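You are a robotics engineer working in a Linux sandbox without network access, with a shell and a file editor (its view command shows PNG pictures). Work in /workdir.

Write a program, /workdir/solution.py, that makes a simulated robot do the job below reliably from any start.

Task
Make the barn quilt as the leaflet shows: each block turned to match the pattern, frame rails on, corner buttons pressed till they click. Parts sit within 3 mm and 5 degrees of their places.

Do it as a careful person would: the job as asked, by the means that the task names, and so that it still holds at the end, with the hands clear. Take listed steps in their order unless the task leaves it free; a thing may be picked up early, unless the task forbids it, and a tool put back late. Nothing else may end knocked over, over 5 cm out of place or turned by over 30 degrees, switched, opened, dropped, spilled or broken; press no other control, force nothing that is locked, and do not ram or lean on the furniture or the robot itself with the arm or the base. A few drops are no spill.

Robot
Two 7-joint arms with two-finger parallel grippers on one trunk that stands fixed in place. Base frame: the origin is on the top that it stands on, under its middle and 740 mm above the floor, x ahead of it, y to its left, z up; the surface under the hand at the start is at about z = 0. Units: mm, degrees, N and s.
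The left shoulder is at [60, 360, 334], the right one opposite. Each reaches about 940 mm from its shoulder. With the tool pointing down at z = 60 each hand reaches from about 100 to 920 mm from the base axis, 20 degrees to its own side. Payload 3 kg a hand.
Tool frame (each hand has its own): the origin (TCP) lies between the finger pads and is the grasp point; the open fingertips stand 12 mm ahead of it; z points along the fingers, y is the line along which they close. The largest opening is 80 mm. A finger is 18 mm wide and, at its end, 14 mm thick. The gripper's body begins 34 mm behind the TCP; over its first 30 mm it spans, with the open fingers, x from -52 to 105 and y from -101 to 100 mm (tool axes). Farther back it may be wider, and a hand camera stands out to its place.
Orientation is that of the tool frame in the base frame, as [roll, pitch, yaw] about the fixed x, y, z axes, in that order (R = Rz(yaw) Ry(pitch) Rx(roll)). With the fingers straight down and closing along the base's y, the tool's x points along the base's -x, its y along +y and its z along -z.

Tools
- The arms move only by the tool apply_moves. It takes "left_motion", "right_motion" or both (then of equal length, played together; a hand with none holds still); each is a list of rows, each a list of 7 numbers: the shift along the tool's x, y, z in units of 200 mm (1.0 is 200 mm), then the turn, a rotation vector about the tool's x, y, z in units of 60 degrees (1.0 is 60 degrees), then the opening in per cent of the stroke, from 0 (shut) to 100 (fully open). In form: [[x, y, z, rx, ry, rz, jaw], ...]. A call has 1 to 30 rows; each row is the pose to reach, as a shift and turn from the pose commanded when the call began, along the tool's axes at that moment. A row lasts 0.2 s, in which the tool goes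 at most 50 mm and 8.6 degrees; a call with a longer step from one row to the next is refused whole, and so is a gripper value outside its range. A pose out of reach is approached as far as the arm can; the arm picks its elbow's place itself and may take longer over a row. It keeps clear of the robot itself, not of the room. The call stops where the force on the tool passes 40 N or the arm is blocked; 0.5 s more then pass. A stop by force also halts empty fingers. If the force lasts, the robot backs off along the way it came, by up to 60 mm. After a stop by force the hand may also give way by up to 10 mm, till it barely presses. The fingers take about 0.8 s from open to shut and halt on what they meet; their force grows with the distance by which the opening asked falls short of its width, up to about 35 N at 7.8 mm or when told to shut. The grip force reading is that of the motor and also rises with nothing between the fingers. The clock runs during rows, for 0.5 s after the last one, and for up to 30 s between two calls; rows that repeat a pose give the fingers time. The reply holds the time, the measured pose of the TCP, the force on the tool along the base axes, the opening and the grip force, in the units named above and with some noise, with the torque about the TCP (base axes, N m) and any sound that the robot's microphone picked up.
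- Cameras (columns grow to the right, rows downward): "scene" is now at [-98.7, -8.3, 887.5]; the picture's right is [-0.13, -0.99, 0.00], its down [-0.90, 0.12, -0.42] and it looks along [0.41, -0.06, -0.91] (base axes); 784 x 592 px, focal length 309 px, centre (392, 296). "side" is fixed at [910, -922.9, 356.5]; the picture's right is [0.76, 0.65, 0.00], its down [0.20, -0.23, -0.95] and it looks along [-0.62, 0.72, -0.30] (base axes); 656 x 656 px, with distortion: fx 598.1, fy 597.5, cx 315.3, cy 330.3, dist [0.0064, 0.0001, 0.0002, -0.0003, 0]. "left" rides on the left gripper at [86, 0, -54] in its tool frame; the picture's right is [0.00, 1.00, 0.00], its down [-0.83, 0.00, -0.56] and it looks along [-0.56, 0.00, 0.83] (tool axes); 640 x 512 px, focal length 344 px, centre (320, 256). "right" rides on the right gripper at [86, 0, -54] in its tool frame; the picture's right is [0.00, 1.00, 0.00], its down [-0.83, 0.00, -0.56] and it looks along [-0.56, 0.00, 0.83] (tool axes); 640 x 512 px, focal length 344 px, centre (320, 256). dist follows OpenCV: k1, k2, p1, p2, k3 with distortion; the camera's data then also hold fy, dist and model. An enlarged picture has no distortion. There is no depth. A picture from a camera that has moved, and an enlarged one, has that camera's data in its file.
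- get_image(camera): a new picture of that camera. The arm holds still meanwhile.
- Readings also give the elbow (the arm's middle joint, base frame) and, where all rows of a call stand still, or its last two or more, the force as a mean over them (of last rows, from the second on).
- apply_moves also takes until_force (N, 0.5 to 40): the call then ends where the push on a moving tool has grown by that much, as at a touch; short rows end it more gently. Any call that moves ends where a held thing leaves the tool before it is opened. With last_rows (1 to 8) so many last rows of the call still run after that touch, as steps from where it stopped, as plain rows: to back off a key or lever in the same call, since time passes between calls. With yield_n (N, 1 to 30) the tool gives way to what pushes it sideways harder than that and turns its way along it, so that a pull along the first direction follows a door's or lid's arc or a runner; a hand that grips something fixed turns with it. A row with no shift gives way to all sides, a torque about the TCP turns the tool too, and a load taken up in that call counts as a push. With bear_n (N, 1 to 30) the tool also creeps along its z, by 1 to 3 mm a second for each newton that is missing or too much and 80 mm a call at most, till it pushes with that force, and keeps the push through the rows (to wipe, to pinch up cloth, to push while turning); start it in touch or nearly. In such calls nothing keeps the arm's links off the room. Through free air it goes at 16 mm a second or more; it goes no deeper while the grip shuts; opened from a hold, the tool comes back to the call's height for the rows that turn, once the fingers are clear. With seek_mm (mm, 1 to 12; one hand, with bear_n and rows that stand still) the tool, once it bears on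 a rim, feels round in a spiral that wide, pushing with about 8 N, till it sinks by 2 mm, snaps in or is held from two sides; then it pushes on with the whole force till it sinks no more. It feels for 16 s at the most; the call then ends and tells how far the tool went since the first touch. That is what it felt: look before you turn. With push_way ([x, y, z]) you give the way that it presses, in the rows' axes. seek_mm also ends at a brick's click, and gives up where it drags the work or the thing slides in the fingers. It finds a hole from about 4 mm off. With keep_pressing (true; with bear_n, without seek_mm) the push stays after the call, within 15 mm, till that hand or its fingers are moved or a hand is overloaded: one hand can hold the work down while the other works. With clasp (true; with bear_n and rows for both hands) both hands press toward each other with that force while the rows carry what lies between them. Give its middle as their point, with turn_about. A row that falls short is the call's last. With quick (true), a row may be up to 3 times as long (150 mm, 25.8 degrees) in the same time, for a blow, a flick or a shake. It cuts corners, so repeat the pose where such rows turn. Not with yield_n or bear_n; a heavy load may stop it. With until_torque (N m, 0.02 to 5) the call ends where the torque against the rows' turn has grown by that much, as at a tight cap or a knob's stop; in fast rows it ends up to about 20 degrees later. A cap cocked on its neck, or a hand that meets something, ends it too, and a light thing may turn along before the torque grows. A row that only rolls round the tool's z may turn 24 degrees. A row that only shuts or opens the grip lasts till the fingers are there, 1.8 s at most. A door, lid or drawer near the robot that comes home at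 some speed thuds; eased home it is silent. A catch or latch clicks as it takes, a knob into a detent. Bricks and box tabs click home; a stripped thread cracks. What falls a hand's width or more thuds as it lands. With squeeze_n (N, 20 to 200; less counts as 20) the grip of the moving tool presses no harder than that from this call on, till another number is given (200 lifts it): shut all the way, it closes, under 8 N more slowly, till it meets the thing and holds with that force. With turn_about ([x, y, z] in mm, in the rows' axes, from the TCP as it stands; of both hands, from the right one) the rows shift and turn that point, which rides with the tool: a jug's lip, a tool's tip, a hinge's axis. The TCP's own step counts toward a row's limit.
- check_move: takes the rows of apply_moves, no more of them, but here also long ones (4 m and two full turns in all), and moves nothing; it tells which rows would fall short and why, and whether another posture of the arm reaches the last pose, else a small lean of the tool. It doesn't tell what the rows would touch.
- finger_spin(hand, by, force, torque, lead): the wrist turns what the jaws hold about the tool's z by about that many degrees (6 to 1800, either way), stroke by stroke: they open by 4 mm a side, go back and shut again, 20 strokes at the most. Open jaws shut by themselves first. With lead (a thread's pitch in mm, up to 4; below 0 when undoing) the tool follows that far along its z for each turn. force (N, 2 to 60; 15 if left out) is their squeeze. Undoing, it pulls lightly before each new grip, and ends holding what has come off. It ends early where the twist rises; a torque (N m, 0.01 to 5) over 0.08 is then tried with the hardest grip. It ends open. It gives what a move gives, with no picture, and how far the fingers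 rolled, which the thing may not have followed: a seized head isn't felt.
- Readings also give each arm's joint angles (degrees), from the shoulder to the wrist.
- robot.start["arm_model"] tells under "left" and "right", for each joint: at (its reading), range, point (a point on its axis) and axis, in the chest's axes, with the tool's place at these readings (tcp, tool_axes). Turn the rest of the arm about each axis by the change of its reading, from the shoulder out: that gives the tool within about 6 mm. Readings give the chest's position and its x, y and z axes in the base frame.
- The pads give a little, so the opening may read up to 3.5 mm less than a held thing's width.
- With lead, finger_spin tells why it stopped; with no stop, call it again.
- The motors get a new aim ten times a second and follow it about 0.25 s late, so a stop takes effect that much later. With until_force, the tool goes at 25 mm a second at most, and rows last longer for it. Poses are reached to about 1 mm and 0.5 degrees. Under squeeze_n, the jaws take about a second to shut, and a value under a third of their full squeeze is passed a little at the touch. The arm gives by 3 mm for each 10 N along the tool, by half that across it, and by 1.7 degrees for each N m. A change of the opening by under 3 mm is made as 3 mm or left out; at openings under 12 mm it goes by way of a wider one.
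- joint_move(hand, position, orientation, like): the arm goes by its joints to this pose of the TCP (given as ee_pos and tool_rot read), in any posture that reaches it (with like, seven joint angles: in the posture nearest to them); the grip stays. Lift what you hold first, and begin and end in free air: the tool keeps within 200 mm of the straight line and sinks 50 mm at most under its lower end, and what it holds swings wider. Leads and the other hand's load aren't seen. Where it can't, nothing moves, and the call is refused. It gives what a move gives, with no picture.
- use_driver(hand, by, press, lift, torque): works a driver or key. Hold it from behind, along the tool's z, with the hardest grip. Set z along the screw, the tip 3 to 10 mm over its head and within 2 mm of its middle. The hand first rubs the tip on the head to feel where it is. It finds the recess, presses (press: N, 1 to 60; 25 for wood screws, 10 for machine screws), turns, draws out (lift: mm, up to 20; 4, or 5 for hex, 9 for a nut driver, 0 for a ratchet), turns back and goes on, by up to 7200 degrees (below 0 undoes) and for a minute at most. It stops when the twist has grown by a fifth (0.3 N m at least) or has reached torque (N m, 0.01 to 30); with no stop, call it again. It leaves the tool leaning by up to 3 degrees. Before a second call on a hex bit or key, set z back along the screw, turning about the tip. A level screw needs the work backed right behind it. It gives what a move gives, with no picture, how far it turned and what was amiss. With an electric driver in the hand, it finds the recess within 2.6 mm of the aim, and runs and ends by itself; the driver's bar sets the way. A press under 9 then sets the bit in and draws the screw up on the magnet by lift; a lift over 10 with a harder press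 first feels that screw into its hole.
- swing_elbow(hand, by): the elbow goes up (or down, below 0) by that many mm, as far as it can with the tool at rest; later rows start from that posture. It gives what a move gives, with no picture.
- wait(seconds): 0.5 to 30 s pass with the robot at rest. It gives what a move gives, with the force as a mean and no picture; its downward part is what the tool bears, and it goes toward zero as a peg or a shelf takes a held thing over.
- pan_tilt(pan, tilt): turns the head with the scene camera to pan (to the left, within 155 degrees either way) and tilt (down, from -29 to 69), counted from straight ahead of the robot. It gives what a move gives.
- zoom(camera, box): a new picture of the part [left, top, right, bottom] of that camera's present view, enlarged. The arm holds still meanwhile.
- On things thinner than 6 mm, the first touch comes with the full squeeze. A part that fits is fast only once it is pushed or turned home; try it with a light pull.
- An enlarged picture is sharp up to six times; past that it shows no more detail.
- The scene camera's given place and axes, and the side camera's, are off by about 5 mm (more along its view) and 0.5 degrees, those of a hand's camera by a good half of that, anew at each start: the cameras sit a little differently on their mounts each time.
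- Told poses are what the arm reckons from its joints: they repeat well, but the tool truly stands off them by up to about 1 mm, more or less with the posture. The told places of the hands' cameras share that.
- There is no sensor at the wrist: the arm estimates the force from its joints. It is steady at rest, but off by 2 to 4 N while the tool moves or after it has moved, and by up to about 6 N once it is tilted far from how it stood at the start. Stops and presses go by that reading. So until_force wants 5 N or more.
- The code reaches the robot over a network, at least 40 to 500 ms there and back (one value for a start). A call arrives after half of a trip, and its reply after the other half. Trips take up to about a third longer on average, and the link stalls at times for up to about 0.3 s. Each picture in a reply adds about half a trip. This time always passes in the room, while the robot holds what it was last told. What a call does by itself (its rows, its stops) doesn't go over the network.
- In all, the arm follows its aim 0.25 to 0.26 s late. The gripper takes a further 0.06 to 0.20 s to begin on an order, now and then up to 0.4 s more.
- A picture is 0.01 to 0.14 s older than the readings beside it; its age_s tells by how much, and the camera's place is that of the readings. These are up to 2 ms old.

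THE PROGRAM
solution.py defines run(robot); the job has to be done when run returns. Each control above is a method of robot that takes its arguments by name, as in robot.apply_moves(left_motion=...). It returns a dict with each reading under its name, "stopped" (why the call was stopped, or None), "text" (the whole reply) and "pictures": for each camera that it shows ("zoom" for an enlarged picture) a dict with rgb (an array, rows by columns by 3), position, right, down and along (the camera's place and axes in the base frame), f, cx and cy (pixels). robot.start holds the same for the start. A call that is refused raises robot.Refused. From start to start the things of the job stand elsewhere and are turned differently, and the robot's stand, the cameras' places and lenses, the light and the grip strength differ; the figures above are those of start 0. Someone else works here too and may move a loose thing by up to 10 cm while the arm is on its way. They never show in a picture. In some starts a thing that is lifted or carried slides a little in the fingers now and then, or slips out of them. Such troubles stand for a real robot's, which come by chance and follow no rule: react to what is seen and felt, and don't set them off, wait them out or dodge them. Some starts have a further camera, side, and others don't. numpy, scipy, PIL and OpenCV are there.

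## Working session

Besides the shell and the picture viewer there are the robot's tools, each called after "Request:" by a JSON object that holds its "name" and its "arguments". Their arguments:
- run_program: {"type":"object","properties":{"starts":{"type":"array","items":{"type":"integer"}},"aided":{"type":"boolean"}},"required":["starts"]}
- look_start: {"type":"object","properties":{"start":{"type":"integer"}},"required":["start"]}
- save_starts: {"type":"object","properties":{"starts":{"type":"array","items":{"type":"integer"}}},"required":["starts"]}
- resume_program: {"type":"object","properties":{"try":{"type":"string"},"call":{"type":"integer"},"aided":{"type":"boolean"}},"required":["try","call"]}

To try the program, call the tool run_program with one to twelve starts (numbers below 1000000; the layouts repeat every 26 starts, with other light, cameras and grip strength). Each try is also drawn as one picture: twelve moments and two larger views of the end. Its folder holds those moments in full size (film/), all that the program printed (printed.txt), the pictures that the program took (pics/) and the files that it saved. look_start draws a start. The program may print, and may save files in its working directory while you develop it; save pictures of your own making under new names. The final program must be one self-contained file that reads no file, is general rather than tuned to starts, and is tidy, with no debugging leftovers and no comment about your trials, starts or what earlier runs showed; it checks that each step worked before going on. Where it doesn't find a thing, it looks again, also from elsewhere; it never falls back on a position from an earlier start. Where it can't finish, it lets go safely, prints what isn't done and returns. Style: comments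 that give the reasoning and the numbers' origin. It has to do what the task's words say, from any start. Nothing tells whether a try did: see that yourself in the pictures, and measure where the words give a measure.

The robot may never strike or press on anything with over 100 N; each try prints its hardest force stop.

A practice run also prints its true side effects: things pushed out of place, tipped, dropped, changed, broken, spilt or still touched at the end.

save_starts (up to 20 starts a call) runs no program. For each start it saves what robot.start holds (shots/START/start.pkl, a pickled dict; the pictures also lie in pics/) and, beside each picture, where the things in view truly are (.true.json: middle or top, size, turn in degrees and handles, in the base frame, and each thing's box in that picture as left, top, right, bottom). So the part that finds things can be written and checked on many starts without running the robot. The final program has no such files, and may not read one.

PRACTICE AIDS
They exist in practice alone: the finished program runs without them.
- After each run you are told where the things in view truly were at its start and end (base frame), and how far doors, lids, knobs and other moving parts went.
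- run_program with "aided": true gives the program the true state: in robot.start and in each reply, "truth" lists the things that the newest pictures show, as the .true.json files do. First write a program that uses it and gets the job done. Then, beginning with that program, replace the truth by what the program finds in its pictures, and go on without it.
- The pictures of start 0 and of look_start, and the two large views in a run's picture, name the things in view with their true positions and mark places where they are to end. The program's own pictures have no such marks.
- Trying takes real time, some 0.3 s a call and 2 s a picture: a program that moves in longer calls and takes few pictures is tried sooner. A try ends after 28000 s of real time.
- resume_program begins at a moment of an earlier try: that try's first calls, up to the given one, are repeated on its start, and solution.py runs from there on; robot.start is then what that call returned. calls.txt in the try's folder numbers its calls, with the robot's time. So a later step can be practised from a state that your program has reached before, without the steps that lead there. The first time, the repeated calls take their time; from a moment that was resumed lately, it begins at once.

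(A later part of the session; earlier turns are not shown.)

```bash
cd /workdir; cat > /tmp/a2.py <<'E'
exec(open('/workdir/dev/real.py').read())
np.set_printoptions(suppress=True,precision=1,linewidth=200,legacy='1.25')
def poled(p): return np.hypot(p[...,1],(p-POLE_FOOT)@np.cross(POLE_AXIS,[0,1,0]))
rows=[]
for f in sorted(glob.glob('/workdir/runs/*/calls.pkl')):
    L=pickle.load(open(f,'rb'));name=f.split('/')[-2]
    for i,(n,kw,r) in enumerate(L):
        if n=='joint_move' and 'like' in kw:
            h=kw['hand'];q=np.array(kw['like'])*SIGNS[h]+ZEROS[h]
            if isinstance(r,str): rows.append((name,i,h,'REF',q));continue
        if n in('joint_move','apply_moves') and isinstance(r,dict):
            h=kw.get('hand') or ('left' if 'left_motion' in kw else 'right')
            rows.append((name,i,h,n[:3],np.array(r[h+'_joint angles'])*SIGNS[h]+ZEROS[h]))
pickle.dump(rows,open('/tmp/rows.pkl','wb'))
out=[]
for name,i,h,t,q in rows:
    b=ball_centres(link_frames(h,q));d=poled(b)-BALL_RADIUS;z=np.hypot(b[:,0],b[:,1])-BALL_RADIUS
    if d.min()<90: out.append((name,i,h[0],t,np.int32(q).tolist(),[int(d[BALL_LINK==l].min()) for l in (4,5,6,7,8)],[int(z[BALL_LINK==l].min()) for l in (4,5,6,7,8)],np.int32(b[d.argmin()]).tolist()))
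print(len(rows),len(out))
last=None
for o in out:
    if o[0].endswith('39') or (last and o[0]==last[0] and o[3]==last[3] and np.abs(np.array(o[5])-last[5]).max()<6): continue
    last=o;print(*o)
E
python /tmp/a2.py | cut -c1-200
```

```text
8103 617
009_start0 134 r app [58, 15, 9, -158, 8, 159, 57] [210, 86, 174, 160, 98] [151, 62, 151, 150, 98] [96, -52, 248]
009_start0 230 r joi [58, -14, 24, -171, 28, 116, 53] [214, 63, 124, 116, 65] [184, 44, 98, 101, 59] [25, -88, 342]
009_start0 233 r app [58, -14, 24, -171, 28, 116, 52] [214, 63, 124, 115, 64] [184, 43, 99, 100, 58] [26, -87, 343]
009_start0 234 r app [56, 6, 24, -169, 27, 134, 51] [181, 56, 117, 110, 62] [133, 42, 101, 103, 60] [27, -86, 272]
009_start4 115 r joi [40, 6, 35, -153, 31, 168, 154] [197, 73, 138, 172, 104] [138, 33, 103, 147, 88] [80, 10, 333]
009_start4 118 r app [40, 6, 35, -153, 31, 168, 154] [198, 75, 139, 174, 106] [139, 35, 104, 149, 89] [82, 12, 334]
009_start4 119 r app [46, 21, 30, -151, 33, 181, 149] [200, 65, 121, 162, 94] [138, 35, 96, 147, 88] [80, 21, 266]
009_start4 123 r app [47, 27, 29, -148, 37, 185, 143] [201, 65, 110, 158, 90] [141, 40, 89, 148, 89] [82, 32, 239]
009_start4 146 r joi [37, 27, 46, -131, -37, 145, -95] [209, 48, 137, 147, 130] [140, 18, 105, 134, 122] [48, 45, 306]
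009_start4 149 r app [37, 27, 46, -131, -37, 145, -94] [209, 47, 136, 146, 129] [140, 17, 105, 134, 121] [47, 44, 306]
009_start4 150 r app [39, 29, 40, -138, -45, 154, -89] [213, 41, 112, 104, 87] [149, 12, 92, 93, 83] [60, -6, 258]
009_start4 154 r app [44, 33, 34, -136, -51, 156, -84] [210, 43, 105, 97, 80] [148, 19, 88, 90, 79] [66, -9, 228]
010_start0 76 r app [57, 15, 10, -158, 8, 159, 58] [212, 87, 175, 161, 99] [153, 63, 153, 151, 99] [97, -53, 248]
010_start0 167 r joi [138, 5, -58, -159, -158, 210, 55] [161, 149, 106, 131, 85] [114, 103, 74, 120, 82] [0, -113, 211]
010_start0 170 r app [138, 5, -58, -159, -158, 210, 55] [162, 150, 106, 131, 84] [114, 104, 74, 119, 82] [0, -113, 212]
010_start0 171 r app [114, 20, -40, -161, -127, 202, 18] [129, 133, 124, 125, 83] [78, 87, 106, 119, 82] [0, -113, 141]
010_start0 175 r app [96, 23, -26, -163, -113, 196, 0] [150, 153, 123, 123, 82] [96, 106, 107, 119, 82] [0, -113, 111]
010_start0 197 r joi [57, 14, 16, -135, 22, 112, 67] [197, 137, 182, 157, 78] [127, 85, 144, 138, 54] [75, 11, 231]
010_start0 200 r app [57, 14, 16, -135, 22, 113, 67] [198, 138, 183, 159, 80] [128, 86, 145, 139, 55] [77, 11, 230]
010_start0 201 r app [57, 25, 16, -133, 20, 121, 66] [199, 129, 171, 148, 69] [132, 98, 144, 139, 55] [77, 10, 161]
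010_start0 205 r app [58, 29, 15, -133, 20, 125, 65] [199, 123, 164, 143, 63] [134, 101, 141, 137, 54] [75, 9, 131]
010_start0 217 r joi [82, 21, 5, -121, 1, 127, 55] [111, 62, 139, 177, 99] [38, 14, 111, 165, 86] [12, 66, 435]
010_start0 220 r app [81, 21, 5, -121, 1, 127, 55] [112, 63, 139, 178, 99] [39, 14, 111, 165, 86] [13, 66, 435]
010_start0 221 r app [83, 29, 4, -120, 0, 135, 55] [99, 67, 133, 174, 93] [29, 27, 113, 167, 88] [12, 81, 373]
010_start0 303 r joi [68, 10, 12, -140, 9, 141, -98] [162, 60, 128, 148, 114] [98, 12, 88, 126, 99] [48, 57, 349]
010_start0 306 r app [68, 10, 12, -140, 9, 141, -98] [163, 61, 129, 148, 114] [98, 13, 89, 127, 100] [48, 57, 349]
010_start0 307 r app [71, 20, 9, -139, 9, 150, -99] [148, 52, 116, 139, 105] [82, 22, 87, 127, 100] [47, 59, 278]
010_start0 330 r joi [80, -5, 7, -166, 112, 161, 81] [186, 98, 106, 130, 63] [149, 60, 83, 112, 43] [65, -1, 202]
010_start0 333 r app [80, -5, 7, -166, 112, 161, 81] [186, 98, 105, 129, 63] [149, 59, 83, 112, 42] [64, 0, 203]
010_start0 334 r app [76, 3, 6, -168, 131, 155, 56] [174, 132, 125, 153, 67] [129, 107, 107, 144, 57] [60, -51, 152]
010_start0 338 r app [76, 12, 4, -165, 136, 152, 46] [160, 138, 122, 150, 64] [109, 107, 105, 145, 58] [60, -52, 122]
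010_start2 6 l joi [-88, -49, -5, -122, -1, 73, -84] [437, 219, 126, 121, 60] [419, 163, 68, 70, 47] [-33, 71, 645]
010_start2 10 l joi [-123, -38, -5, -125, -2, 87, -84] [377, 92, 72, 81, 77] [349, 88, 150, 149, 110] [-165, 107, 766]
010_start2 133 r joi [39, -8, 37, -163, 36, 150, -84] [197, 70, 150, 152, 117] [155, 30, 117, 126, 99] [69, -37, 349]
010_start2 136 r app [39, -8, 37, -163, 35, 150, -83] [197, 71, 151, 152, 117] [155, 31, 117, 127, 100] [69, -37, 349]
010_start2 137 r app [38, 11, 35, -162, 27, 168, -81] [207, 63, 146, 141, 106] [151, 34, 122, 126, 99] [69, -44, 279]
010_start2 141 r app [42, 19, 30, -160, 24, 174, -80] [213, 60, 143, 137, 102] [155, 36, 124, 127, 100] [70, -46, 248]
010_start2 163 r joi [78, 10, 2, -139, 4, 137, -121] [156, 59, 132, 150, 122] [91, 10, 92, 128, 108] [40, 40, 376]
010_start2 166 r app [78, 10, 2, -139, 4, 137, -121] [156, 59, 132, 150, 122] [91, 10, 92, 128, 108] [40, 40, 376]
010_start2 167 r app [77, 20, 3, -138, 4, 147, -121] [141, 50, 121, 141, 114] [74, 18, 92, 129, 108] [47, 57, 276]
010_start2 171 r app [75, 10, 5, -139, 3, 137, -120] [158, 58, 132, 149, 121] [93, 9, 91, 127, 107] [47, 54, 346]
010_start2 176 r app [77, 20, 3, -138, 4, 146, -122] [139, 49, 120, 140, 113] [72, 17, 91, 128, 107] [46, 58, 276]
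010_start2 180 r app [76, 10, 4, -139, 4, 137, -121] [157, 58, 131, 149, 120] [92, 9, 91, 127, 107] [47, 55, 346]
010_start2 185 r app [78, 20, 2, -138, 5, 147, -122] [139, 50, 120, 141, 114] [72, 18, 91, 128, 108] [47, 58, 276]
010_start2 189 r app [77, 10, 3, -139, 4, 137, -121] [157, 59, 132, 150, 121] [92, 9, 92, 128, 108] [40, 39, 376]
010_start2 194 r app [78, 20, 2, -138, 5, 147, -122] [139, 50, 120, 141, 114] [72, 17, 91, 128, 108] [47, 57, 276]
010_start2 198 r app [77, 10, 3, -139, 4, 138, -121] [157, 58, 131, 149, 120] [93, 8, 91, 127, 107] [47, 54, 345]
010_start2 203 r app [78, 20, 2, -138, 5, 147, -122] [138, 49, 119, 140, 114] [72, 17, 90, 128, 108] [46, 57, 276]
010_start2 207 r app [77, 10, 3, -139, 4, 137, -121] [156, 58, 131, 149, 121] [91, 9, 91, 128, 108] [39, 40, 376]
010_start2 212 r app [78, 20, 2, -138, 5, 147, -122] [139, 50, 120, 140, 114] [72, 18, 91, 128, 108] [47, 58, 276]
010_start2 216 r app [77, 9, 3, -139, 4, 137, -121] [157, 58, 131, 148, 120] [92, 8, 91, 127, 107] [47, 55, 347]
010_start2 221 r app [78, 20, 2, -138, 5, 147, -122] [139, 50, 121, 141, 115] [73, 18, 91, 129, 109] [47, 58, 276]
010_start2 225 r app [77, 10, 3, -139, 4, 138, -121] [157, 58, 131, 149, 120] [92, 9, 91, 127, 107] [47, 55, 345]
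010_start2 231 r app [28, 26, 47, -146, 47, 166, 97] [239, 108, 124, 150, 89] [176, 77, 97, 138, 85] [116, -2, 107]
010_start2 235 r app [30, 33, 45, -145, 46, 170, 95] [246, 106, 117, 145, 84] [187, 80, 94, 137, 84] [115, -3, 77]
010_start2 292 r app [66, 17, 3, -149, -3, 166, 27] [199, 87, 174, 181, 117] [136, 58, 148, 167, 112] [105, -15, 257]
010_start2 296 r app [68, 23, 1, -147, -2, 170, 26] [191, 81, 168, 177, 113] [129, 57, 146, 167, 112] [104, -12, 227]
010_start4 153 r joi [82, 21, 2, -120, 5, 112, 53] [119, 81, 155, 166, 90] [45, 29, 125, 152, 71] [29, 76, 437]
010_start4 156 r app [82, 21, 2, -120, 5, 112, 53] [120, 81, 156, 167, 91] [46, 29, 125, 153, 72] [29, 75, 437]
010_start4 157 r app [82, 30, 3, -119, 4, 120, 52] [112, 84, 147, 160, 82] [42, 41, 125, 153, 72] [71, 61, 153]
010_start4 179 r joi [98, -14, -14, -159, -32, 121, 13] [239, 72, 60, 89, 99] [196, 54, 12, 56, 77] [57, 16, 386]
010_start4 768 r app [104, 30, -37, -141, -152, 207, -8] [127, 137, 142, 139, 104] [64, 80, 112, 126, 98] [3, -121, 557]
010_start4 848 r app [36, 2, 39, -162, -7, 164, -30] [201, 71, 126, 116, 95] [149, 49, 91, 94, 83] [48, -84, 297]
010_start4 862 r app [33, 4, 42, -154, -7, 156, -30] [202, 59, 147, 137, 112] [144, 22, 110, 112, 97] [61, -34, 322]
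010_start4 886 r joi [126, -40, -42, -172, -47, 105, 29] [364, 153, 58, 105, 121] [319, 132, 28, 83, 108] [30, -70, 385]
010_start4 903 l joi [53, -49, -88, -139, -69, 123, -145] [37, 165, 354, 437, 377] [21, 102, 307, 403, 350] [-36, 89, 498]
010_start4 905 l joi [17, -46, -67, -141, -66, 121, -163] [82, 89, 229, 311, 257] [76, 55, 166, 259, 211] [-31, 128, 589]
010_start4 906 l joi [19, -57, -66, -141, -73, 108, -163] [57, 58, 216, 295, 241] [75, 42, 150, 241, 192] [-67, 113, 559]
010_start4 907 l joi [24, -71, -62, -140, -78, 92, -163] [36, 34, 214, 292, 236] [70, 32, 144, 233, 183] [-34, 81, 522]
010_start4 921 l REF [-87, 4, 2, -149, -11, 160, -174] [153, 121, 71, 114, 51] [100, 81, 30, 89, 34] [44, -51, 200]
010_start4 922 l joi [-119, 9, 38, -148, -24, 155, -164] [134, 121, 91, 143, 76] [81, 68, 53, 120, 61] [82, -40, 180]
010_start4 923 l REF [-87, 4, 2, -149, -11, 160, -174] [153, 121, 71, 114, 51] [100, 81, 30, 89, 34] [44, -51, 200]
010_start4 924 l joi [-126, 8, 41, -148, -25, 156, -164] [126, 110, 73, 127, 60] [78, 61, 33, 103, 45] [61, -44, 185]
010_start4 925 l REF [-87, 4, 2, -149, -11, 160, -174] [153, 121, 71, 114, 51] [100, 81, 30, 89, 34] [44, -51, 200]
010_start4 927 l joi [-150, 19, 70, -145, -46, 149, -164] [93, 86, 103, 174, 110] [58, 41, 62, 147, 92] [37, 90, 530]
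010_start4 928 l joi [-147, 30, 70, -143, -59, 140, -163] [52, 55, 124, 194, 128] [28, 13, 86, 171, 114] [-6, 84, 542]
010_start4 931 l joi [-132, 29, 69, -144, -61, 141, -164] [88, 120, 208, 279, 214] [47, 61, 172, 256, 200] [-8, 126, 563]
010_start4 934 l joi [-152, 42, 86, -142, -73, 132, -148] [40, 50, 177, 257, 196] [29, 11, 132, 226, 173] [-23, 82, 538]
010_start4 943 l joi [24, -47, -91, -137, -65, 123, -132] [20, 20, 161, 242, 179] [37, 0, 115, 208, 154] [-15, 54, 501]
010_start4 944 l joi [7, -49, -67, -139, -63, 121, -163] [88, 67, 158, 245, 193] [112, 58, 92, 190, 146] [-42, 117, 566]
010_start9 97 r joi [82, 15, 1, -134, -1, 149, 71] [131, 42, 119, 160, 88] [64, -1, 83, 143, 76] [17, 36, 387]
010_start9 100 r app [82, 15, 1, -134, -1, 149, 71] [132, 43, 119, 161, 88] [65, -1, 84, 144, 76] [17, 37, 388]
010_start9 101 r app [81, 26, 1, -131, -2, 157, 71] [119, 49, 117, 163, 89] [51, 17, 92, 153, 85] [24, 53, 321]
010_start9 105 r app [80, 16, 2, -132, -1, 149, 71] [133, 51, 127, 170, 97] [65, 6, 92, 153, 86] [22, 44, 387]
010_start9 110 r app [80, 26, 2, -131, -3, 157, 72] [122, 49, 119, 163, 90] [54, 18, 94, 153, 86] [26, 52, 321]
010_start9 114 r app [81, 30, 1, -130, -1, 161, 71] [115, 49, 113, 160, 87] [49, 23, 92, 153, 86] [24, 58, 293]
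010_start9 134 r joi [93, 15, -17, -133, -26, 128, 6] [146, 81, 172, 193, 143] [77, 35, 134, 173, 125] [68, 13, 369]
010_start9 137 r app [93, 15, -17, -133, -26, 128, 6] [146, 81, 172, 193, 143] [77, 35, 134, 173, 125] [68, 13, 369]
010_start9 138 r app [91, 25, -16, -131, -27, 136, 9] [127, 76, 166, 184, 133] [59, 40, 138, 173, 125] [71, 21, 307]
010_start9 142 r app [92, 30, -16, -130, -26, 139, 10] [119, 73, 163, 180, 128] [53, 42, 140, 173, 125] [72, 23, 279]
010_start9 184 r joi [13, -19, 57, -171, 55, 104, 52] [185, 125, 193, 159, 81] [157, 88, 166, 145, 72] [63, -81, 165]
010_start9 187 r joi [61, 18, 14, -129, 17, 109, 65] [189, 139, 188, 165, 87] [117, 86, 151, 147, 63] [82, 24, 230]
010_start9 190 r app [61, 18, 14, -129, 17, 109, 65] [188, 138, 187, 165, 87] [117, 85, 151, 147, 63] [82, 24, 230]
010_start9 191 r app [62, 25, 14, -131, 17, 119, 64] [182, 117, 160, 139, 61] [114, 82, 133, 129, 47] [68, 11, 165]
010_start9 247 l joi [-118, 45, 72, -109, -49, 120, -163] [40, 147, 336, 422, 367] [0, 78, 288, 385, 339] [-18, 83, 498]
010_start9 249 l REF [-103, 40, 53, -110, -38, 127, -174] [71, 190, 340, 416, 358] [30, 125, 302, 391, 342] [27, 83, 513]
010_start9 250 l joi [-116, 52, 71, -109, -54, 118, -163] [23, 146, 339, 420, 363] [-15, 84, 297, 390, 342] [-16, 65, 465]
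010_start9 251 l REF [-103, 40, 53, -110, -38, 127, -174] [71, 190, 340, 416, 358] [30, 125, 302, 391, 342] [27, 83, 513]
010_start9 252 l joi [-105, 49, 61, -108, -47, 139, -163] [51, 192, 365, 466, 419] [9, 132, 329, 438, 400] [25, 61, 472]
010_start9 255 l joi [-105, 55, 60, -108, -55, 132, -163] [34, 179, 353, 442, 392] [-4, 125, 323, 423, 380] [18, 48, 440]
010_start9 257 l joi [-112, 48, 65, -113, -81, 128, -164] [35, 160, 337, 419, 384] [-1, 99, 298, 393, 362] [-4, 69, 479]
010_start9 263 l joi [-112, 53, 63, -110, -68, 112, -163] [18, 145, 325, 385, 326] [-19, 89, 291, 366, 314] [-13, 58, 451]
010_start9 264 l joi [-113, 40, 51, -113, -33, 125, -163] [48, 123, 263, 332, 263] [0, 60, 230, 312, 251] [15, 57, 518]
010_start9 266 l joi [-117, 52, 59, -110, -53, 121, -163] [8, 105, 275, 347, 285] [-30, 52, 245, 330, 276] [-6, 32, 464]
010_start9 267 l joi [-113, 38, 61, -111, -49, 110, -163] [63, 160, 322, 375, 305] [20, 90, 277, 346, 282] [-2, 97, 526]
010_start9 270 l joi [-115, 51, 66, -110, -57, 107, -163] [21, 137, 320, 375, 307] [-17, 78, 283, 353, 292] [-21, 66, 465]
010_start9 278 l joi [-115, 39, 47, -111, -45, 134, -163] [34, 93, 234, 316, 262] [-20, 31, 203, 296, 250] [-5, 61, 520]
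010_start9 293 l joi [23, -40, -62, -74, 26, 49, -81] [92, 62, 139, 236, 195] [112, 11, 35, 122, 94] [-56, 108, 731]
012_start26 7 l joi [85, -65, -1, -106, 1, 49, -30] [116, 151, 308, 390, 327] [60, 96, 254, 353, 298] [-15, 112, 541]
012_start26 58 r app [58, 15, 9, -158, 7, 159, 58] [210, 86, 174, 160, 98] [151, 62, 151, 150, 98] [96, -53, 249]
012_start26 178 r REF [-35, 43, 83, -165, -52, 122, 102] [433, 187, 168, 154, 89] [387, 162, 142, 138, 82] [86, -73, 128]
012_start26 179 r joi [-30, 34, 82, -163, -48, 130, 100] [396, 173, 168, 154, 89] [345, 147, 142, 138, 82] [100, -52, 125]
012_start26 180 r REF [-35, 43, 83, -165, -52, 122, 102] [433, 187, 168, 154, 89] [387, 162, 142, 138, 82] [86, -73, 128]
012_start26 190 r joi [59, -14, 22, -171, 28, 116, 52] [216, 65, 125, 116, 65] [185, 44, 99, 101, 59] [26, -89, 343]
012_start26 193 r app [59, -14, 22, -171, 28, 116, 52] [216, 65, 126, 117, 66] [185, 45, 100, 102, 60] [27, -88, 342]
012_start26 194 r app [58, 6, 23, -169, 26, 134, 52] [179, 55, 115, 109, 61] [131, 41, 99, 101, 59] [26, -85, 271]
012_start26 238 r joi [57, 14, 16, -135, 22, 112, 67] [197, 138, 182, 158, 79] [127, 85, 145, 138, 54] [76, 11, 231]
012_start26 241 r app [57, 14, 16, -135, 22, 112, 67] [197, 138, 183, 158, 79] [128, 86, 145, 138, 55] [76, 11, 230]
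012_start26 242 r app [58, 25, 15, -133, 20, 121, 66] [198, 130, 171, 149, 69] [131, 98, 144, 139, 55] [76, 11, 160]
012_start26 247 r app [58, 30, 15, -132, 20, 125, 65] [199, 125, 165, 144, 64] [135, 103, 143, 138, 55] [76, 10, 131]
012_start26 257 r joi [64, 16, 19, -134, 20, 150, 124] [153, 73, 118, 165, 104] [84, 25, 83, 147, 91] [35, 61, 409]
012_start26 260 r app [64, 16, 19, -134, 19, 150, 125] [152, 72, 118, 164, 103] [83, 24, 82, 146, 90] [33, 60, 408]
012_start26 261 r app [64, 26, 19, -133, 19, 158, 122] [149, 72, 106, 157, 95] [81, 41, 81, 147, 90] [36, 98, 278]
012_start26 266 r app [65, 31, 18, -131, 18, 162, 122] [147, 69, 100, 153, 91] [82, 46, 80, 146, 91] [34, 98, 246]
012_start26 385 r joi [39, -2, 45, -119, -3, 115, 5] [172, 55, 151, 195, 133] [116, -21, 90, 158, 107] [3, 34, 569]
012_start26 393 l joi [57, -62, 0, -97, -1, 52, -35] [81, 124, 270, 377, 332] [72, 130, 235, 337, 307] [-24, 127, 554]
012_start26 428 l app [-84, 20, 1, -138, 63, 133, -16] [122, 112, 71, 105, 100] [57, 50, 51, 94, 91] [40, -97, 247]
012_start26 464 r app [86, 51, -19, -83, -4, 86, 21] [150, 182, 327, 332, 254] [91, 133, 305, 324, 250] [55, -51, 455]
012_start26 465 r app [87, 52, -20, -84, -2, 88, 21] [144, 178, 322, 328, 250] [87, 131, 301, 321, 248] [51, -49, 448]
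< truncated lines 131-243 >
..., 4] [181, 66, 151, 167, 102] [119, 26, 113, 143, 86] [73, 13, 327]
012_start43 105 r app [73, 7, 2, -146, 0, 154, 4] [182, 67, 152, 168, 103] [120, 27, 114, 144, 87] [74, 13, 327]
012_start43 106 r app [72, 19, 2, -144, -2, 164, 5] [168, 58, 144, 159, 93] [104, 29, 116, 145, 88] [76, 11, 258]
012_start43 111 r app [73, 24, 1, -143, -3, 168, 6] [163, 52, 139, 153, 87] [99, 28, 116, 144, 87] [76, 10, 227]
012_start43 422 r app [39, 17, 34, -149, -36, 120, 42] [215, 69, 112, 116, 82] [151, 42, 90, 104, 75] [75, -50, 271]
012_start43 432 r app [37, 0, 40, -151, -21, 113, 29] [191, 55, 125, 128, 92] [136, 19, 92, 104, 74] [54, -39, 335]
012_start43 502 r app [36, 7, 33, -160, 17, 155, 79] [223, 88, 171, 162, 96] [165, 56, 143, 146, 87] [95, -41, 295]
012_start43 506 r app [37, 12, 31, -159, 14, 159, 79] [229, 89, 172, 161, 96] [170, 59, 147, 147, 88] [97, -44, 278]
012_start43 508 r app [35, 7, 34, -160, 18, 155, 77] [222, 89, 171, 163, 98] [165, 56, 143, 146, 88] [95, -40, 297]
013_start0 25 r joi [-95, -75, -4, -150, -11, 82, -91] [57, 190, 387, 478, 434] [17, 153, 373, 471, 435] [23, -70, 490]
013_start0 26 r joi [-68, -68, -11, -116, -13, 55, -9] [71, 134, 320, 416, 379] [93, 142, 316, 408, 363] [-30, -114, 530]
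013_start0 28 r joi [-42, -63, 21, -151, 0, 100, -20] [135, 207, 432, 527, 478] [144, 177, 381, 480, 437] [-73, -124, 525]
013_start0 30 r joi [-53, -71, -9, -80, -10, 56, 3] [71, 74, 128, 228, 218] [137, 115, 200, 256, 223] [-66, -118, 522]
013_start0 42 r joi [-66, -53, -1, -55, 1, 61, 95] [52, 57, 89, 206, 218] [57, 30, 83, 166, 160] [-54, -99, 690]
013_start0 80 r joi [-73, -61, -3, -72, -5, 63, 47] [39, 52, 112, 227, 220] [27, 36, 91, 198, 192] [-36, -74, 670]
013_start0 99 r joi [-92, -59, -7, -86, 6, 64, -92] [89, 132, 209, 321, 304] [50, 71, 174, 294, 295] [2, -122, 557]
013_start1 28 r joi [-59, -64, -3, -127, 0, 65, 43] [102, 193, 411, 498, 429] [126, 184, 382, 466, 405] [-19, -120, 548]
013_start1 53 r joi [-60, -60, -13, -78, 0, 49, -58] [75, 95, 191, 299, 273] [117, 135, 230, 305, 289] [-114, -130, 676]
013_start1 63 r joi [-48, -63, 5, -147, -15, 75, -80] [136, 232, 460, 533, 500] [166, 215, 420, 500, 479] [-59, -133, 544]
014_start26 52 r app [57, 15, 10, -158, 7, 159, 58] [213, 87, 175, 160, 98] [154, 63, 152, 150, 98] [97, -53, 249]
014_start26 124 r app [75, 5, 8, -170, 31, 134, 50] [169, 53, 113, 109, 66] [125, 43, 97, 103, 65] [17, -89, 270]
014_start26 128 r app [75, 13, 9, -168, 34, 140, 46] [149, 46, 111, 108, 66] [100, 37, 99, 104, 65] [16, -84, 237]
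014_start26 167 r joi [57, 14, 16, -135, 22, 113, 67] [197, 137, 182, 158, 79] [128, 85, 144, 138, 54] [75, 11, 230]
014_start26 170 r app [57, 14, 16, -135, 22, 113, 67] [198, 138, 183, 158, 79] [128, 85, 145, 138, 55] [76, 10, 231]
014_start26 171 r app [57, 25, 16, -133, 20, 121, 66] [198, 128, 169, 147, 67] [131, 97, 142, 137, 54] [75, 10, 160]
014_start26 265 r joi [86, 17, -8, -128, -14, 136, 0] [140, 78, 168, 201, 139] [69, 32, 131, 182, 125] [53, 48, 381]
014_start26 268 r app [86, 17, -8, -128, -14, 136, 0] [140, 79, 168, 201, 139] [69, 32, 132, 182, 125] [53, 48, 381]
014_start26 269 r app [85, 26, -7, -127, -16, 144, 2] [129, 75, 161, 192, 129] [60, 40, 134, 181, 124] [57, 52, 317]
014_start26 273 r app [86, 31, -8, -126, -15, 148, 3] [122, 73, 157, 188, 125] [55, 43, 134, 181, 124] [57, 56, 288]
014_start26 293 r joi [86, -4, 1, -166, 112, 162, 81] [187, 98, 105, 129, 63] [149, 60, 82, 111, 43] [65, 0, 203]
014_start26 296 r app [86, -4, 1, -166, 112, 162, 81] [188, 99, 106, 130, 64] [149, 61, 83, 112, 43] [65, 0, 202]
014_start26 297 r app [83, 3, 0, -168, 130, 155, 56] [172, 131, 124, 152, 66] [127, 106, 106, 143, 56] [60, -49, 152]
014_start26 302 r app [78, 11, 2, -165, 135, 152, 47] [158, 137, 121, 149, 63] [107, 105, 104, 144, 57] [60, -50, 122]
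014_start27 28 r joi [59, -3, 11, -157, 8, 142, -119] [217, 89, 176, 168, 114] [164, 48, 138, 142, 98] [89, -35, 346]
014_start27 31 r app [59, -3, 11, -157, 8, 142, -119] [217, 89, 176, 168, 114] [164, 49, 138, 142, 98] [90, -35, 346]
014_start27 32 r app [62, 10, 8, -157, 7, 156, -119] [202, 77, 165, 155, 100] [142, 48, 138, 140, 95] [87, -39, 275]
014_start27 78 r app [77, 15, -6, -153, 7, 168, -113] [184, 80, 166, 179, 152] [123, 52, 140, 164, 147] [97, -21, 257]
014_start27 101 r joi [69, 5, 9, -146, 9, 141, -107] [175, 51, 131, 137, 107] [116, 9, 89, 113, 90] [53, 23, 348]
014_start27 104 r app [69, 5, 9, -147, 10, 141, -107] [175, 52, 131, 137, 107] [116, 9, 90, 113, 90] [54, 23, 348]
014_start27 105 r app [68, 16, 10, -145, 8, 152, -107] [162, 42, 120, 128, 97] [98, 11, 90, 113, 90] [54, 24, 279]
014_start27 193 r joi [57, -15, 23, -171, 30, 115, 54] [220, 69, 134, 122, 67] [190, 46, 107, 106, 59] [27, -85, 195]
014_start27 196 r app [57, -15, 23, -171, 30, 115, 54] [219, 69, 134, 122, 67] [190, 46, 108, 106, 59] [28, -85, 195]
014_start27 197 r app [56, 4, 24, -169, 29, 133, 52] [184, 58, 124, 113, 60] [137, 41, 107, 105, 57] [33, -83, 277]
014_start27 213 r joi [83, 17, 1, -131, 0, 148, 45] [121, 43, 117, 165, 112] [53, 0, 84, 150, 99] [8, 50, 387]
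014_start27 216 r app [83, 17, 1, -131, 0, 148, 45] [120, 43, 117, 166, 112] [52, 1, 84, 150, 99] [8, 50, 387]
014_start27 217 r app [84, 26, 1, -130, -2, 156, 47] [105, 40, 108, 158, 103] [37, 10, 84, 150, 98] [8, 57, 321]
014_start27 267 r joi [78, 9, -1, -143, 0, 152, -18] [170, 65, 147, 171, 113] [106, 22, 108, 147, 97] [68, 31, 327]
014_start27 270 r app [77, 9, -1, -143, 0, 152, -18] [170, 66, 148, 171, 113] [106, 23, 109, 148, 98] [69, 31, 327]
014_start27 271 r app [76, 20, 0, -141, 0, 162, -19] [154, 54, 137, 161, 103] [89, 26, 109, 147, 97] [69, 30, 257]
014_start27 275 r app [76, 26, 0, -140, 0, 166, -18] [150, 49, 132, 156, 97] [86, 27, 109, 147, 97] [69, 29, 226]
014_start27 350 r joi [107, -5, -17, -165, 124, 165, 75] [188, 94, 94, 122, 57] [149, 61, 73, 105, 36] [58, -3, 203]
014_start27 353 r app [107, -5, -17, -165, 123, 165, 75] [188, 94, 94, 122, 57] [149, 61, 73, 106, 37] [59, -3, 203]
014_start27 354 r app [104, 3, -17, -169, 139, 155, 56] [164, 127, 118, 148, 63] [124, 103, 102, 140, 53] [54, -52, 153]
014_start27 359 r app [103, 11, -17, -167, 141, 148, 52] [133, 129, 119, 148, 62] [91, 91, 104, 143, 56] [57, -54, 122]
014_start28 119 r joi [19, 12, 59, -148, -22, 152, -99] [214, 49, 128, 119, 98] [151, 11, 93, 95, 89] [53, -23, 327]
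014_start28 122 r app [19, 12, 59, -148, -22, 152, -99] [214, 49, 128, 119, 98] [151, 11, 93, 95, 89] [53, -23, 327]
014_start28 123 r app [35, 25, 38, -144, -45, 158, -83] [232, 72, 119, 110, 93] [168, 45, 94, 96, 90] [85, -38, 257]
014_start28 127 r app [41, 29, 31, -142, -53, 160, -77] [232, 78, 113, 104, 89] [171, 56, 92, 94, 88] [95, -42, 226]
014_start28 145 r joi [38, -8, 38, -163, 36, 150, -84] [196, 70, 150, 152, 117] [155, 30, 117, 126, 99] [68, -37, 348]
014_start28 148 r app [38, -8, 38, -163, 36, 150, -84] [196, 71, 150, 153, 117] [155, 31, 117, 127, 100] [70, -37, 348]
014_start28 149 r app [38, 11, 36, -162, 26, 168, -80] [209, 63, 147, 141, 106] [152, 35, 123, 126, 99] [69, -45, 279]
014_start28 153 r app [41, 19, 30, -160, 22, 174, -79] [215, 62, 146, 137, 102] [157, 38, 126, 127, 100] [71, -48, 248]
014_start28 181 r app [71, 23, 8, -131, -7, 154, 144] [154, 72, 146, 183, 133] [85, 37, 118, 169, 126] [61, 75, 277]
014_start28 185 r app [72, 31, 6, -129, -9, 160, 145] [150, 66, 141, 177, 127] [85, 42, 120, 170, 127] [63, 74, 227]
014_start28 188 r app [69, 16, 10, -132, -5, 149, 142] [160, 75, 152, 189, 141] [90, 31, 116, 170, 127] [51, 42, 387]
014_start29 73 r app [71, 20, 0, -142, 0, 163, 14] [182, 89, 171, 195, 131] [117, 61, 144, 181, 126] [107, 26, 256]
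014_start29 600 r app [37, -6, 35, -160, 8, 155, 54] [205, 77, 166, 166, 117] [157, 40, 129, 137, 99] [73, -48, 342]
014_start32 189 r joi [48, -8, 29, -162, 30, 144, 79] [199, 60, 144, 133, 71] [158, 21, 110, 108, 56] [57, -40, 353]
014_start32 192 r app [48, -8, 29, -163, 30, 144, 78] [199, 60, 145, 133, 71] [158, 21, 110, 108, 57] [56, -40, 352]
014_start32 193 r app [47, 9, 29, -162, 26, 160, 79] [193, 51, 136, 122, 63] [137, 22, 111, 107, 56] [56, -42, 283]
014_start32 199 r app [49, 5, 27, -161, 26, 155, 79] [194, 58, 141, 131, 66] [140, 24, 113, 113, 56] [64, -34, 302]
014_start32 202 r app [49, -2, 27, -161, 27, 148, 79] [197, 62, 145, 137, 70] [149, 25, 113, 114, 56] [64, -35, 333]
014_start32 206 r joi [80, -16, 0, -161, -5, 135, 28] [241, 63, 120, 112, 56] [202, 34, 71, 77, 30] [53, -36, 236]
014_start32 209 r joi [66, -19, 10, -165, 21, 141, 104] [244, 72, 159, 139, 58] [211, 35, 116, 105, 34] [45, -32, 252]
014_start32 212 r joi [77, -8, 0, -168, 0, 159, -9] [223, 80, 129, 118, 96] [180, 61, 90, 92, 84] [36, -103, 328]
014_start32 215 r app [77, -8, 0, -168, 0, 159, -9] [223, 80, 129, 118, 96] [180, 61, 90, 92, 84] [36, -103, 328]
014_start32 216 r app [76, 9, 0, -166, 0, 174, -9] [177, 75, 119, 108, 90] [125, 62, 91, 93, 85] [37, -103, 257]
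014_start32 220 r app [77, 16, 0, -164, 0, 181, -8] [161, 73, 113, 103, 85] [107, 63, 90, 92, 84] [36, -105, 227]
014_start32 305 r joi [74, 7, 0, -146, 0, 153, 26] [181, 69, 154, 172, 111] [118, 29, 115, 147, 98] [76, 16, 327]
014_start32 308 r app [74, 7, 0, -146, 0, 154, 26] [181, 69, 154, 171, 111] [119, 29, 115, 147, 97] [76, 15, 326]
014_start32 309 r app [74, 19, 0, -144, -1, 163, 27] [166, 59, 144, 161, 102] [101, 30, 116, 147, 98] [77, 14, 257]
014_start32 315 r app [74, 15, -2, -146, 1, 161, 31] [177, 75, 160, 178, 121] [113, 44, 129, 161, 114] [91, 11, 277]
014_start32 317 r app [74, 10, -2, -146, 0, 157, 32] [185, 80, 165, 182, 125] [122, 44, 130, 161, 113] [91, 10, 307]
014_start32 325 r joi [81, -5, -2, -154, -15, 152, 117] [204, 53, 125, 125, 57] [154, 16, 75, 93, 35] [45, -46, 357]
014_start32 328 r joi [74, 8, 0, -145, 0, 153, 17] [184, 76, 160, 180, 115] [121, 36, 122, 155, 101] [83, 19, 327]
014_start32 331 r app [74, 8, 0, -145, 0, 153, 17] [184, 76, 160, 180, 115] [121, 36, 122, 155, 101] [83, 19, 327]
014_start32 332 r app [73, 19, 0, -144, 0, 163, 17] [170, 66, 150, 170, 106] [105, 38, 123, 156, 101] [84, 17, 257]
014_start32 337 r app [73, 25, 0, -142, -1, 168, 18] [165, 61, 146, 164, 101] [102, 37, 123, 155, 101] [84, 16, 227]
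014_start32 338 r app [72, 16, 1, -144, 0, 161, 19] [176, 71, 155, 173, 110] [111, 39, 125, 157, 102] [86, 16, 277]
014_start32 340 r app [72, 11, 1, -145, 0, 156, 19] [182, 76, 160, 178, 114] [118, 40, 125, 157, 103] [86, 17, 307]
014_start32 348 r joi [78, -6, 0, -156, -12, 156, 94] [210, 59, 127, 126, 73] [162, 25, 76, 93, 51] [45, -57, 355]
014_start32 351 r joi [74, 7, 0, -146, 0, 154, 20] [184, 72, 157, 174, 111] [121, 33, 119, 150, 96] [79, 13, 327]
014_start32 354 r app [74, 7, 0, -146, 0, 154, 20] [184, 72, 157, 174, 111] [122, 33, 119, 150, 96] [79, 13, 327]
014_start32 355 r app [73, 19, 0, -144, -1, 164, 21] [169, 62, 148, 165, 102] [104, 34, 120, 151, 97] [81, 13, 257]
014_start36 244 r joi [48, 5, 29, -150, 28, 153, 116] [189, 71, 134, 155, 103] [130, 30, 96, 130, 89] [73, 25, 348]
014_start36 247 r app [48, 5, 29, -150, 28, 153, 115] [189, 71, 134, 155, 103] [130, 30, 96, 130, 89] [73, 25, 348]
014_start36 248 r app [49, 19, 27, -148, 26, 165, 114] [193, 64, 124, 147, 97] [130, 33, 96, 133, 91] [75, 28, 280]
014_start36 252 r app [50, 25, 26, -147, 25, 170, 113] [196, 59, 118, 143, 94] [134, 33, 95, 133, 91] [75, 29, 249]
014_start36 437 r app [43, 0, 28, -167, -9, 152, 36] [212, 97, 139, 134, 85] [163, 78, 107, 117, 75] [79, -70, 161]
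014_start36 440 r app [42, 3, 27, -167, -16, 155, 40] [219, 108, 137, 133, 85] [166, 90, 107, 118, 76] [79, -72, 146]
014_start36 446 r app [42, 1, 28, -167, -12, 153, 37] [215, 101, 138, 133, 85] [163, 82, 107, 117, 75] [79, -70, 155]
014_start36 448 r app [42, 7, 25, -165, -21, 156, 44] [224, 113, 136, 131, 83] [169, 96, 107, 118, 75] [79, -70, 135]
014_start36 449 r app [41, 1, 29, -167, -12, 153, 37] [215, 101, 138, 133, 85] [163, 82, 107, 117, 75] [79, -70, 154]
014_start36 450 r app [47, -17, 29, -167, 6, 138, 23] [217, 80, 149, 144, 94] [187, 55, 107, 117, 75] [45, -92, 349]
014_start36 492 r app [37, 5, 35, -159, -10, 163, -21] [208, 73, 138, 128, 107] [152, 47, 104, 106, 97] [62, -71, 296]
014_start36 495 r app [42, 11, 27, -157, -24, 167, -11] [219, 89, 135, 124, 103] [159, 66, 104, 106, 96] [77, -83, 271]
014_start36 504 r app [35, -7, 43, -160, 11, 154, -36] [188, 49, 138, 135, 113] [145, 14, 101, 105, 96] [44, -44, 343]
014_start40 31 r app [68, 10, 1, -163, 0, 173, -39] [200, 86, 160, 149, 127] [144, 65, 133, 134, 122] [72, -87, 258]
014_start40 35 r app [70, 17, 0, -161, -1, 179, -38] [189, 84, 155, 145, 123] [132, 67, 132, 135, 123] [73, -88, 227]
014_start40 78 r joi [55, 8, 22, -142, 28, 129, 80] [182, 92, 140, 137, 48] [118, 44, 99, 114, 28] [36, 33, 227]
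014_start40 81 r app [55, 8, 22, -142, 28, 129, 80] [182, 92, 140, 137, 48] [118, 44, 99, 115, 28] [37, 34, 227]
014_start40 82 r app [56, 20, 22, -141, 27, 139, 78] [180, 84, 127, 128, 39] [114, 56, 97, 115, 28] [37, 33, 157]
014_start40 144 l REF [-30, 30, -62, -135, 21, 140, -124] [197, 107, 60, 96, 51] [129, 75, 30, 90, 42] [32, -65, 182]
014_start40 147 l joi [-37, 28, -47, -130, 16, 143, -59] [205, 161, 115, 152, 81] [136, 116, 84, 139, 70] [63, -66, 173]
014_start40 148 l REF [-30, 30, -62, -135, 21, 140, -124] [197, 107, 60, 96, 51] [129, 75, 30, 90, 42] [32, -65, 182]
014_start40 149 l joi [-31, 33, -53, -132, 24, 141, -117] [228, 157, 110, 133, 72] [162, 128, 80, 121, 72] [-11, -94, 170]
014_start40 152 l app [-31, 33, -53, -132, 24, 141, -117] [228, 158, 111, 133, 72] [162, 129, 81, 122, 73] [-10, -94, 170]
014_start40 153 l app [-23, 61, -66, -129, 61, 129, -146] [275, 133, 85, 94, 47] [226, 114, 64, 92, 43] [34, -66, 112]
014_start40 157 l app [-13, 59, -71, -128, 56, 123, -137] [322, 190, 142, 135, 72] [270, 163, 113, 123, 72] [-9, -93, 172]
014_start40 159 l joi [-30, 28, -57, -129, 0, 124, -89] [213, 152, 116, 128, 48] [143, 118, 82, 115, 49] [-16, -69, 239]
014_start40 160 l joi [-70, 18, -22, -130, -25, 129, -87] [114, 92, 72, 111, 56] [46, 24, 50, 104, 46] [37, -67, 176]
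014_start40 163 l app [-70, 18, -22, -130, -25, 129, -87] [114, 92, 72, 111, 56] [46, 25, 50, 104, 46] [37, -68, 176]
014_start40 164 l app [-71, 28, -21, -129, -24, 137, -85] [105, 83, 65, 108, 49] [36, 23, 50, 104, 47] [37, -68, 107]
014_start40 168 l app [-69, 17, -23, -130, -25, 129, -88] [115, 93, 71, 110, 55] [47, 25, 48, 103, 46] [37, -67, 178]
014_start40 173 l app [-70, 28, -22, -129, -24, 137, -86] [107, 83, 65, 108, 49] [38, 25, 50, 104, 46] [36, -68, 107]
014_start40 267 r app [68, 19, 6, -139, 2, 144, 57] [177, 82, 158, 167, 115] [110, 50, 128, 154, 106] [89, 47, 279]
014_start40 271 r app [68, 24, 6, -138, 2, 148, 57] [174, 77, 152, 162, 109] [109, 52, 127, 152, 105] [88, 46, 248]
014_start40 297 r app [54, 13, 11, -163, 13, 147, 52] [220, 96, 180, 159, 89] [163, 73, 163, 152, 89] [102, -63, 76]
```

```bash
cd /workdir; cat > /tmp/a3.py <<'E'
exec(open('/workdir/dev/real.py').read())
np.set_printoptions(suppress=True,precision=1,linewidth=200,legacy='1.25')
out=[]
for f in sorted(glob.glob('/workdir/runs/*/calls.pkl')):
    L=pickle.load(open(f,'rb'));name=f.split('/')[-2];cur=L[0][2]
    for i,(n,kw,r) in enumerate(L):
        if n in('joint_move','apply_moves'):
            h=kw.get('hand') or ('left' if 'left_motion' in kw else 'right')
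            if isinstance(r,str):
                if 'like' not in kw: continue
                q=np.array(kw['like'])*SIGNS[h]+ZEROS[h];t='REF'
            else: cur=r;q=postures(r)[h];t=n[:3]
            o=postures(cur)[OTHER[h]]
            b=ball_centres(link_frames(h,q));c=ball_centres(link_frames(OTHER[h],o))
            D=np.linalg.norm(b[:,None]-c,axis=-1)-BALL_RADIUS[:,None]-BALL_RADIUS
            k,j=np.unravel_index(D.argmin(),D.shape)
            ax=np.linalg.norm(b[:,:2]-SHOULDERS[OTHER[h]],axis=1)-BALL_RADIUS
            out.append((name,i,h,t,q,o,D.min(),BALL_LINK[k],BALL_LINK[j],[int(ax[BALL_LINK==l].min()) for l in (5,6,7,8)]))
pickle.dump(out,open('/tmp/rows.pkl','wb'))
seen=set()
for name,i,h,t,q,o,d,lk,lj,ax in out:
    key=(name,t,tuple(np.int32(q/4)))
    if d<60 and key not in seen: seen.add(key);print(name[1:],i,h[0],t,int(d),lk,lj,ax,int(o[0]))
E
python /tmp/a3.py | cut -c1-200 | head -70
```

```text
09_start4 146 r joi 48 8 1 [253, 156, 157, 104] 120
09_start4 149 r app 48 8 1 [254, 156, 158, 104] 120
10_start0 211 r app 58 8 0 [163, 225, 194, 125] 120
10_start0 216 r joi 41 8 1 [167, 208, 173, 95] 120
10_start0 217 r joi 26 6 2 [183, 93, 121, 128] 120
10_start0 220 r app 27 6 2 [183, 93, 122, 128] 120
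10_start0 221 r app 35 6 2 [180, 90, 119, 126] 120
10_start0 225 r app 45 8 0 [181, 91, 119, 126] 120
10_start4 153 r joi 42 6 2 [169, 99, 148, 158] 120
10_start4 156 r app 42 6 2 [170, 100, 149, 158] 120
10_start4 157 r app 52 6 1 [169, 100, 149, 159] 120
10_start4 161 r app 48 6 1 [169, 101, 149, 158] 120
10_start9 114 r app 59 8 0 [232, 160, 161, 130] 119
10_start9 280 l joi 35 6 2 [182, 90, 127, 93] -120
12_start26 202 r app 55 6 1 [206, 110, 183, 213] 119
12_start26 205 r app 54 6 1 [206, 109, 182, 213] 119
12_start26 206 r app 54 6 1 [207, 110, 184, 214] 119
12_start26 208 r app 56 6 1 [207, 110, 183, 214] 119
12_start26 209 r app 57 6 1 [206, 111, 184, 215] 119
12_start26 261 r app 59 8 0 [214, 183, 174, 119] 119
12_start26 265 r app 55 8 0 [213, 183, 174, 119] 119
12_start26 385 r joi 45 6 3 [220, 134, 145, 139] 119
12_start26 464 r app 44 5 1 [108, 179, 214, 191] 120
12_start26 465 r app 46 5 1 [107, 177, 213, 191] 120
12_start26 466 r app 50 5 1 [109, 179, 214, 192] 120
12_start26 468 r app 47 5 1 [108, 179, 214, 192] 120
12_start26 469 r app 43 5 1 [106, 179, 213, 191] 120
12_start29 156 r joi 46 8 1 [190, 247, 193, 108] 101
12_start29 159 r app 46 8 1 [190, 247, 193, 108] 101
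12_start29 160 r app 52 8 1 [186, 243, 193, 108] 101
12_start29 164 r app 55 8 1 [189, 246, 196, 111] 101
12_start29 165 r app 55 8 0 [189, 245, 197, 112] 101
12_start29 176 r joi 37 8 1 [157, 224, 192, 120] 101
12_start29 179 r app 38 8 1 [157, 224, 192, 120] 101
12_start29 340 r app 57 8 0 [177, 191, 181, 118] 100
12_start29 344 r app 53 8 0 [175, 191, 180, 118] 100
12_start33 170 r joi 47 8 1 [186, 243, 194, 109] 119
12_start33 173 r app 47 8 1 [186, 243, 194, 109] 119
12_start33 174 r app 53 8 1 [183, 236, 194, 109] 119
12_start33 179 r app 54 8 0 [183, 235, 196, 111] 119
12_start34 76 r app 57 8 1 [182, 208, 177, 112] 120
12_start34 79 r app 57 8 1 [181, 210, 179, 113] 120
12_start34 80 r app 55 8 0 [177, 208, 177, 113] 120
12_start34 82 r app 58 8 1 [180, 209, 178, 113] 120
12_start34 448 r joi 50 8 1 [192, 171, 155, 101] 119
12_start34 451 r app 50 8 1 [192, 171, 155, 101] 119
12_start34 452 r app 46 8 0 [191, 173, 157, 103] 119
12_start34 456 r app 42 8 0 [189, 173, 158, 103] 119
12_start43 76 r joi 53 5 1 [134, 193, 195, 181] 101
12_start43 79 r app 54 5 1 [135, 194, 196, 182] 101
12_start43 157 r joi 42 8 1 [150, 206, 166, 103] 100
12_start43 160 r app 42 8 1 [151, 207, 167, 104] 100
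12_start43 161 r app 47 8 1 [145, 207, 166, 103] 100
12_start43 165 r app 46 8 0 [144, 208, 167, 103] 100
12_start43 166 r app 47 8 0 [146, 209, 168, 104] 100
12_start43 196 r joi 56 8 1 [143, 212, 196, 124] 100
12_start43 199 r app 56 8 1 [143, 212, 196, 124] 100
12_start43 200 r app 59 5 1 [142, 214, 197, 125] 100
14_start26 265 r joi 55 6 1 [225, 148, 177, 183] -25
14_start26 268 r app 56 6 1 [225, 149, 178, 184] -25
14_start27 51 r app 55 8 0 [179, 146, 148, 115] -48
14_start27 55 r app 54 8 0 [180, 148, 150, 117] -48
14_start29 151 r joi 38 8 1 [188, 245, 193, 107] -26
14_start29 154 r app 38 8 1 [188, 246, 193, 107] -26
14_start29 155 r app 53 8 1 [187, 243, 194, 109] -26
14_start29 160 r app 54 8 0 [188, 245, 197, 111] -26
14_start29 376 r joi 55 8 1 [182, 191, 180, 118] -25
14_start29 379 r app 55 8 1 [182, 191, 180, 118] -25
14_start29 380 r app 56 8 0 [177, 190, 179, 117] -25
14_start29 384 r app 53 8 0 [175, 191, 180, 118] -25
```

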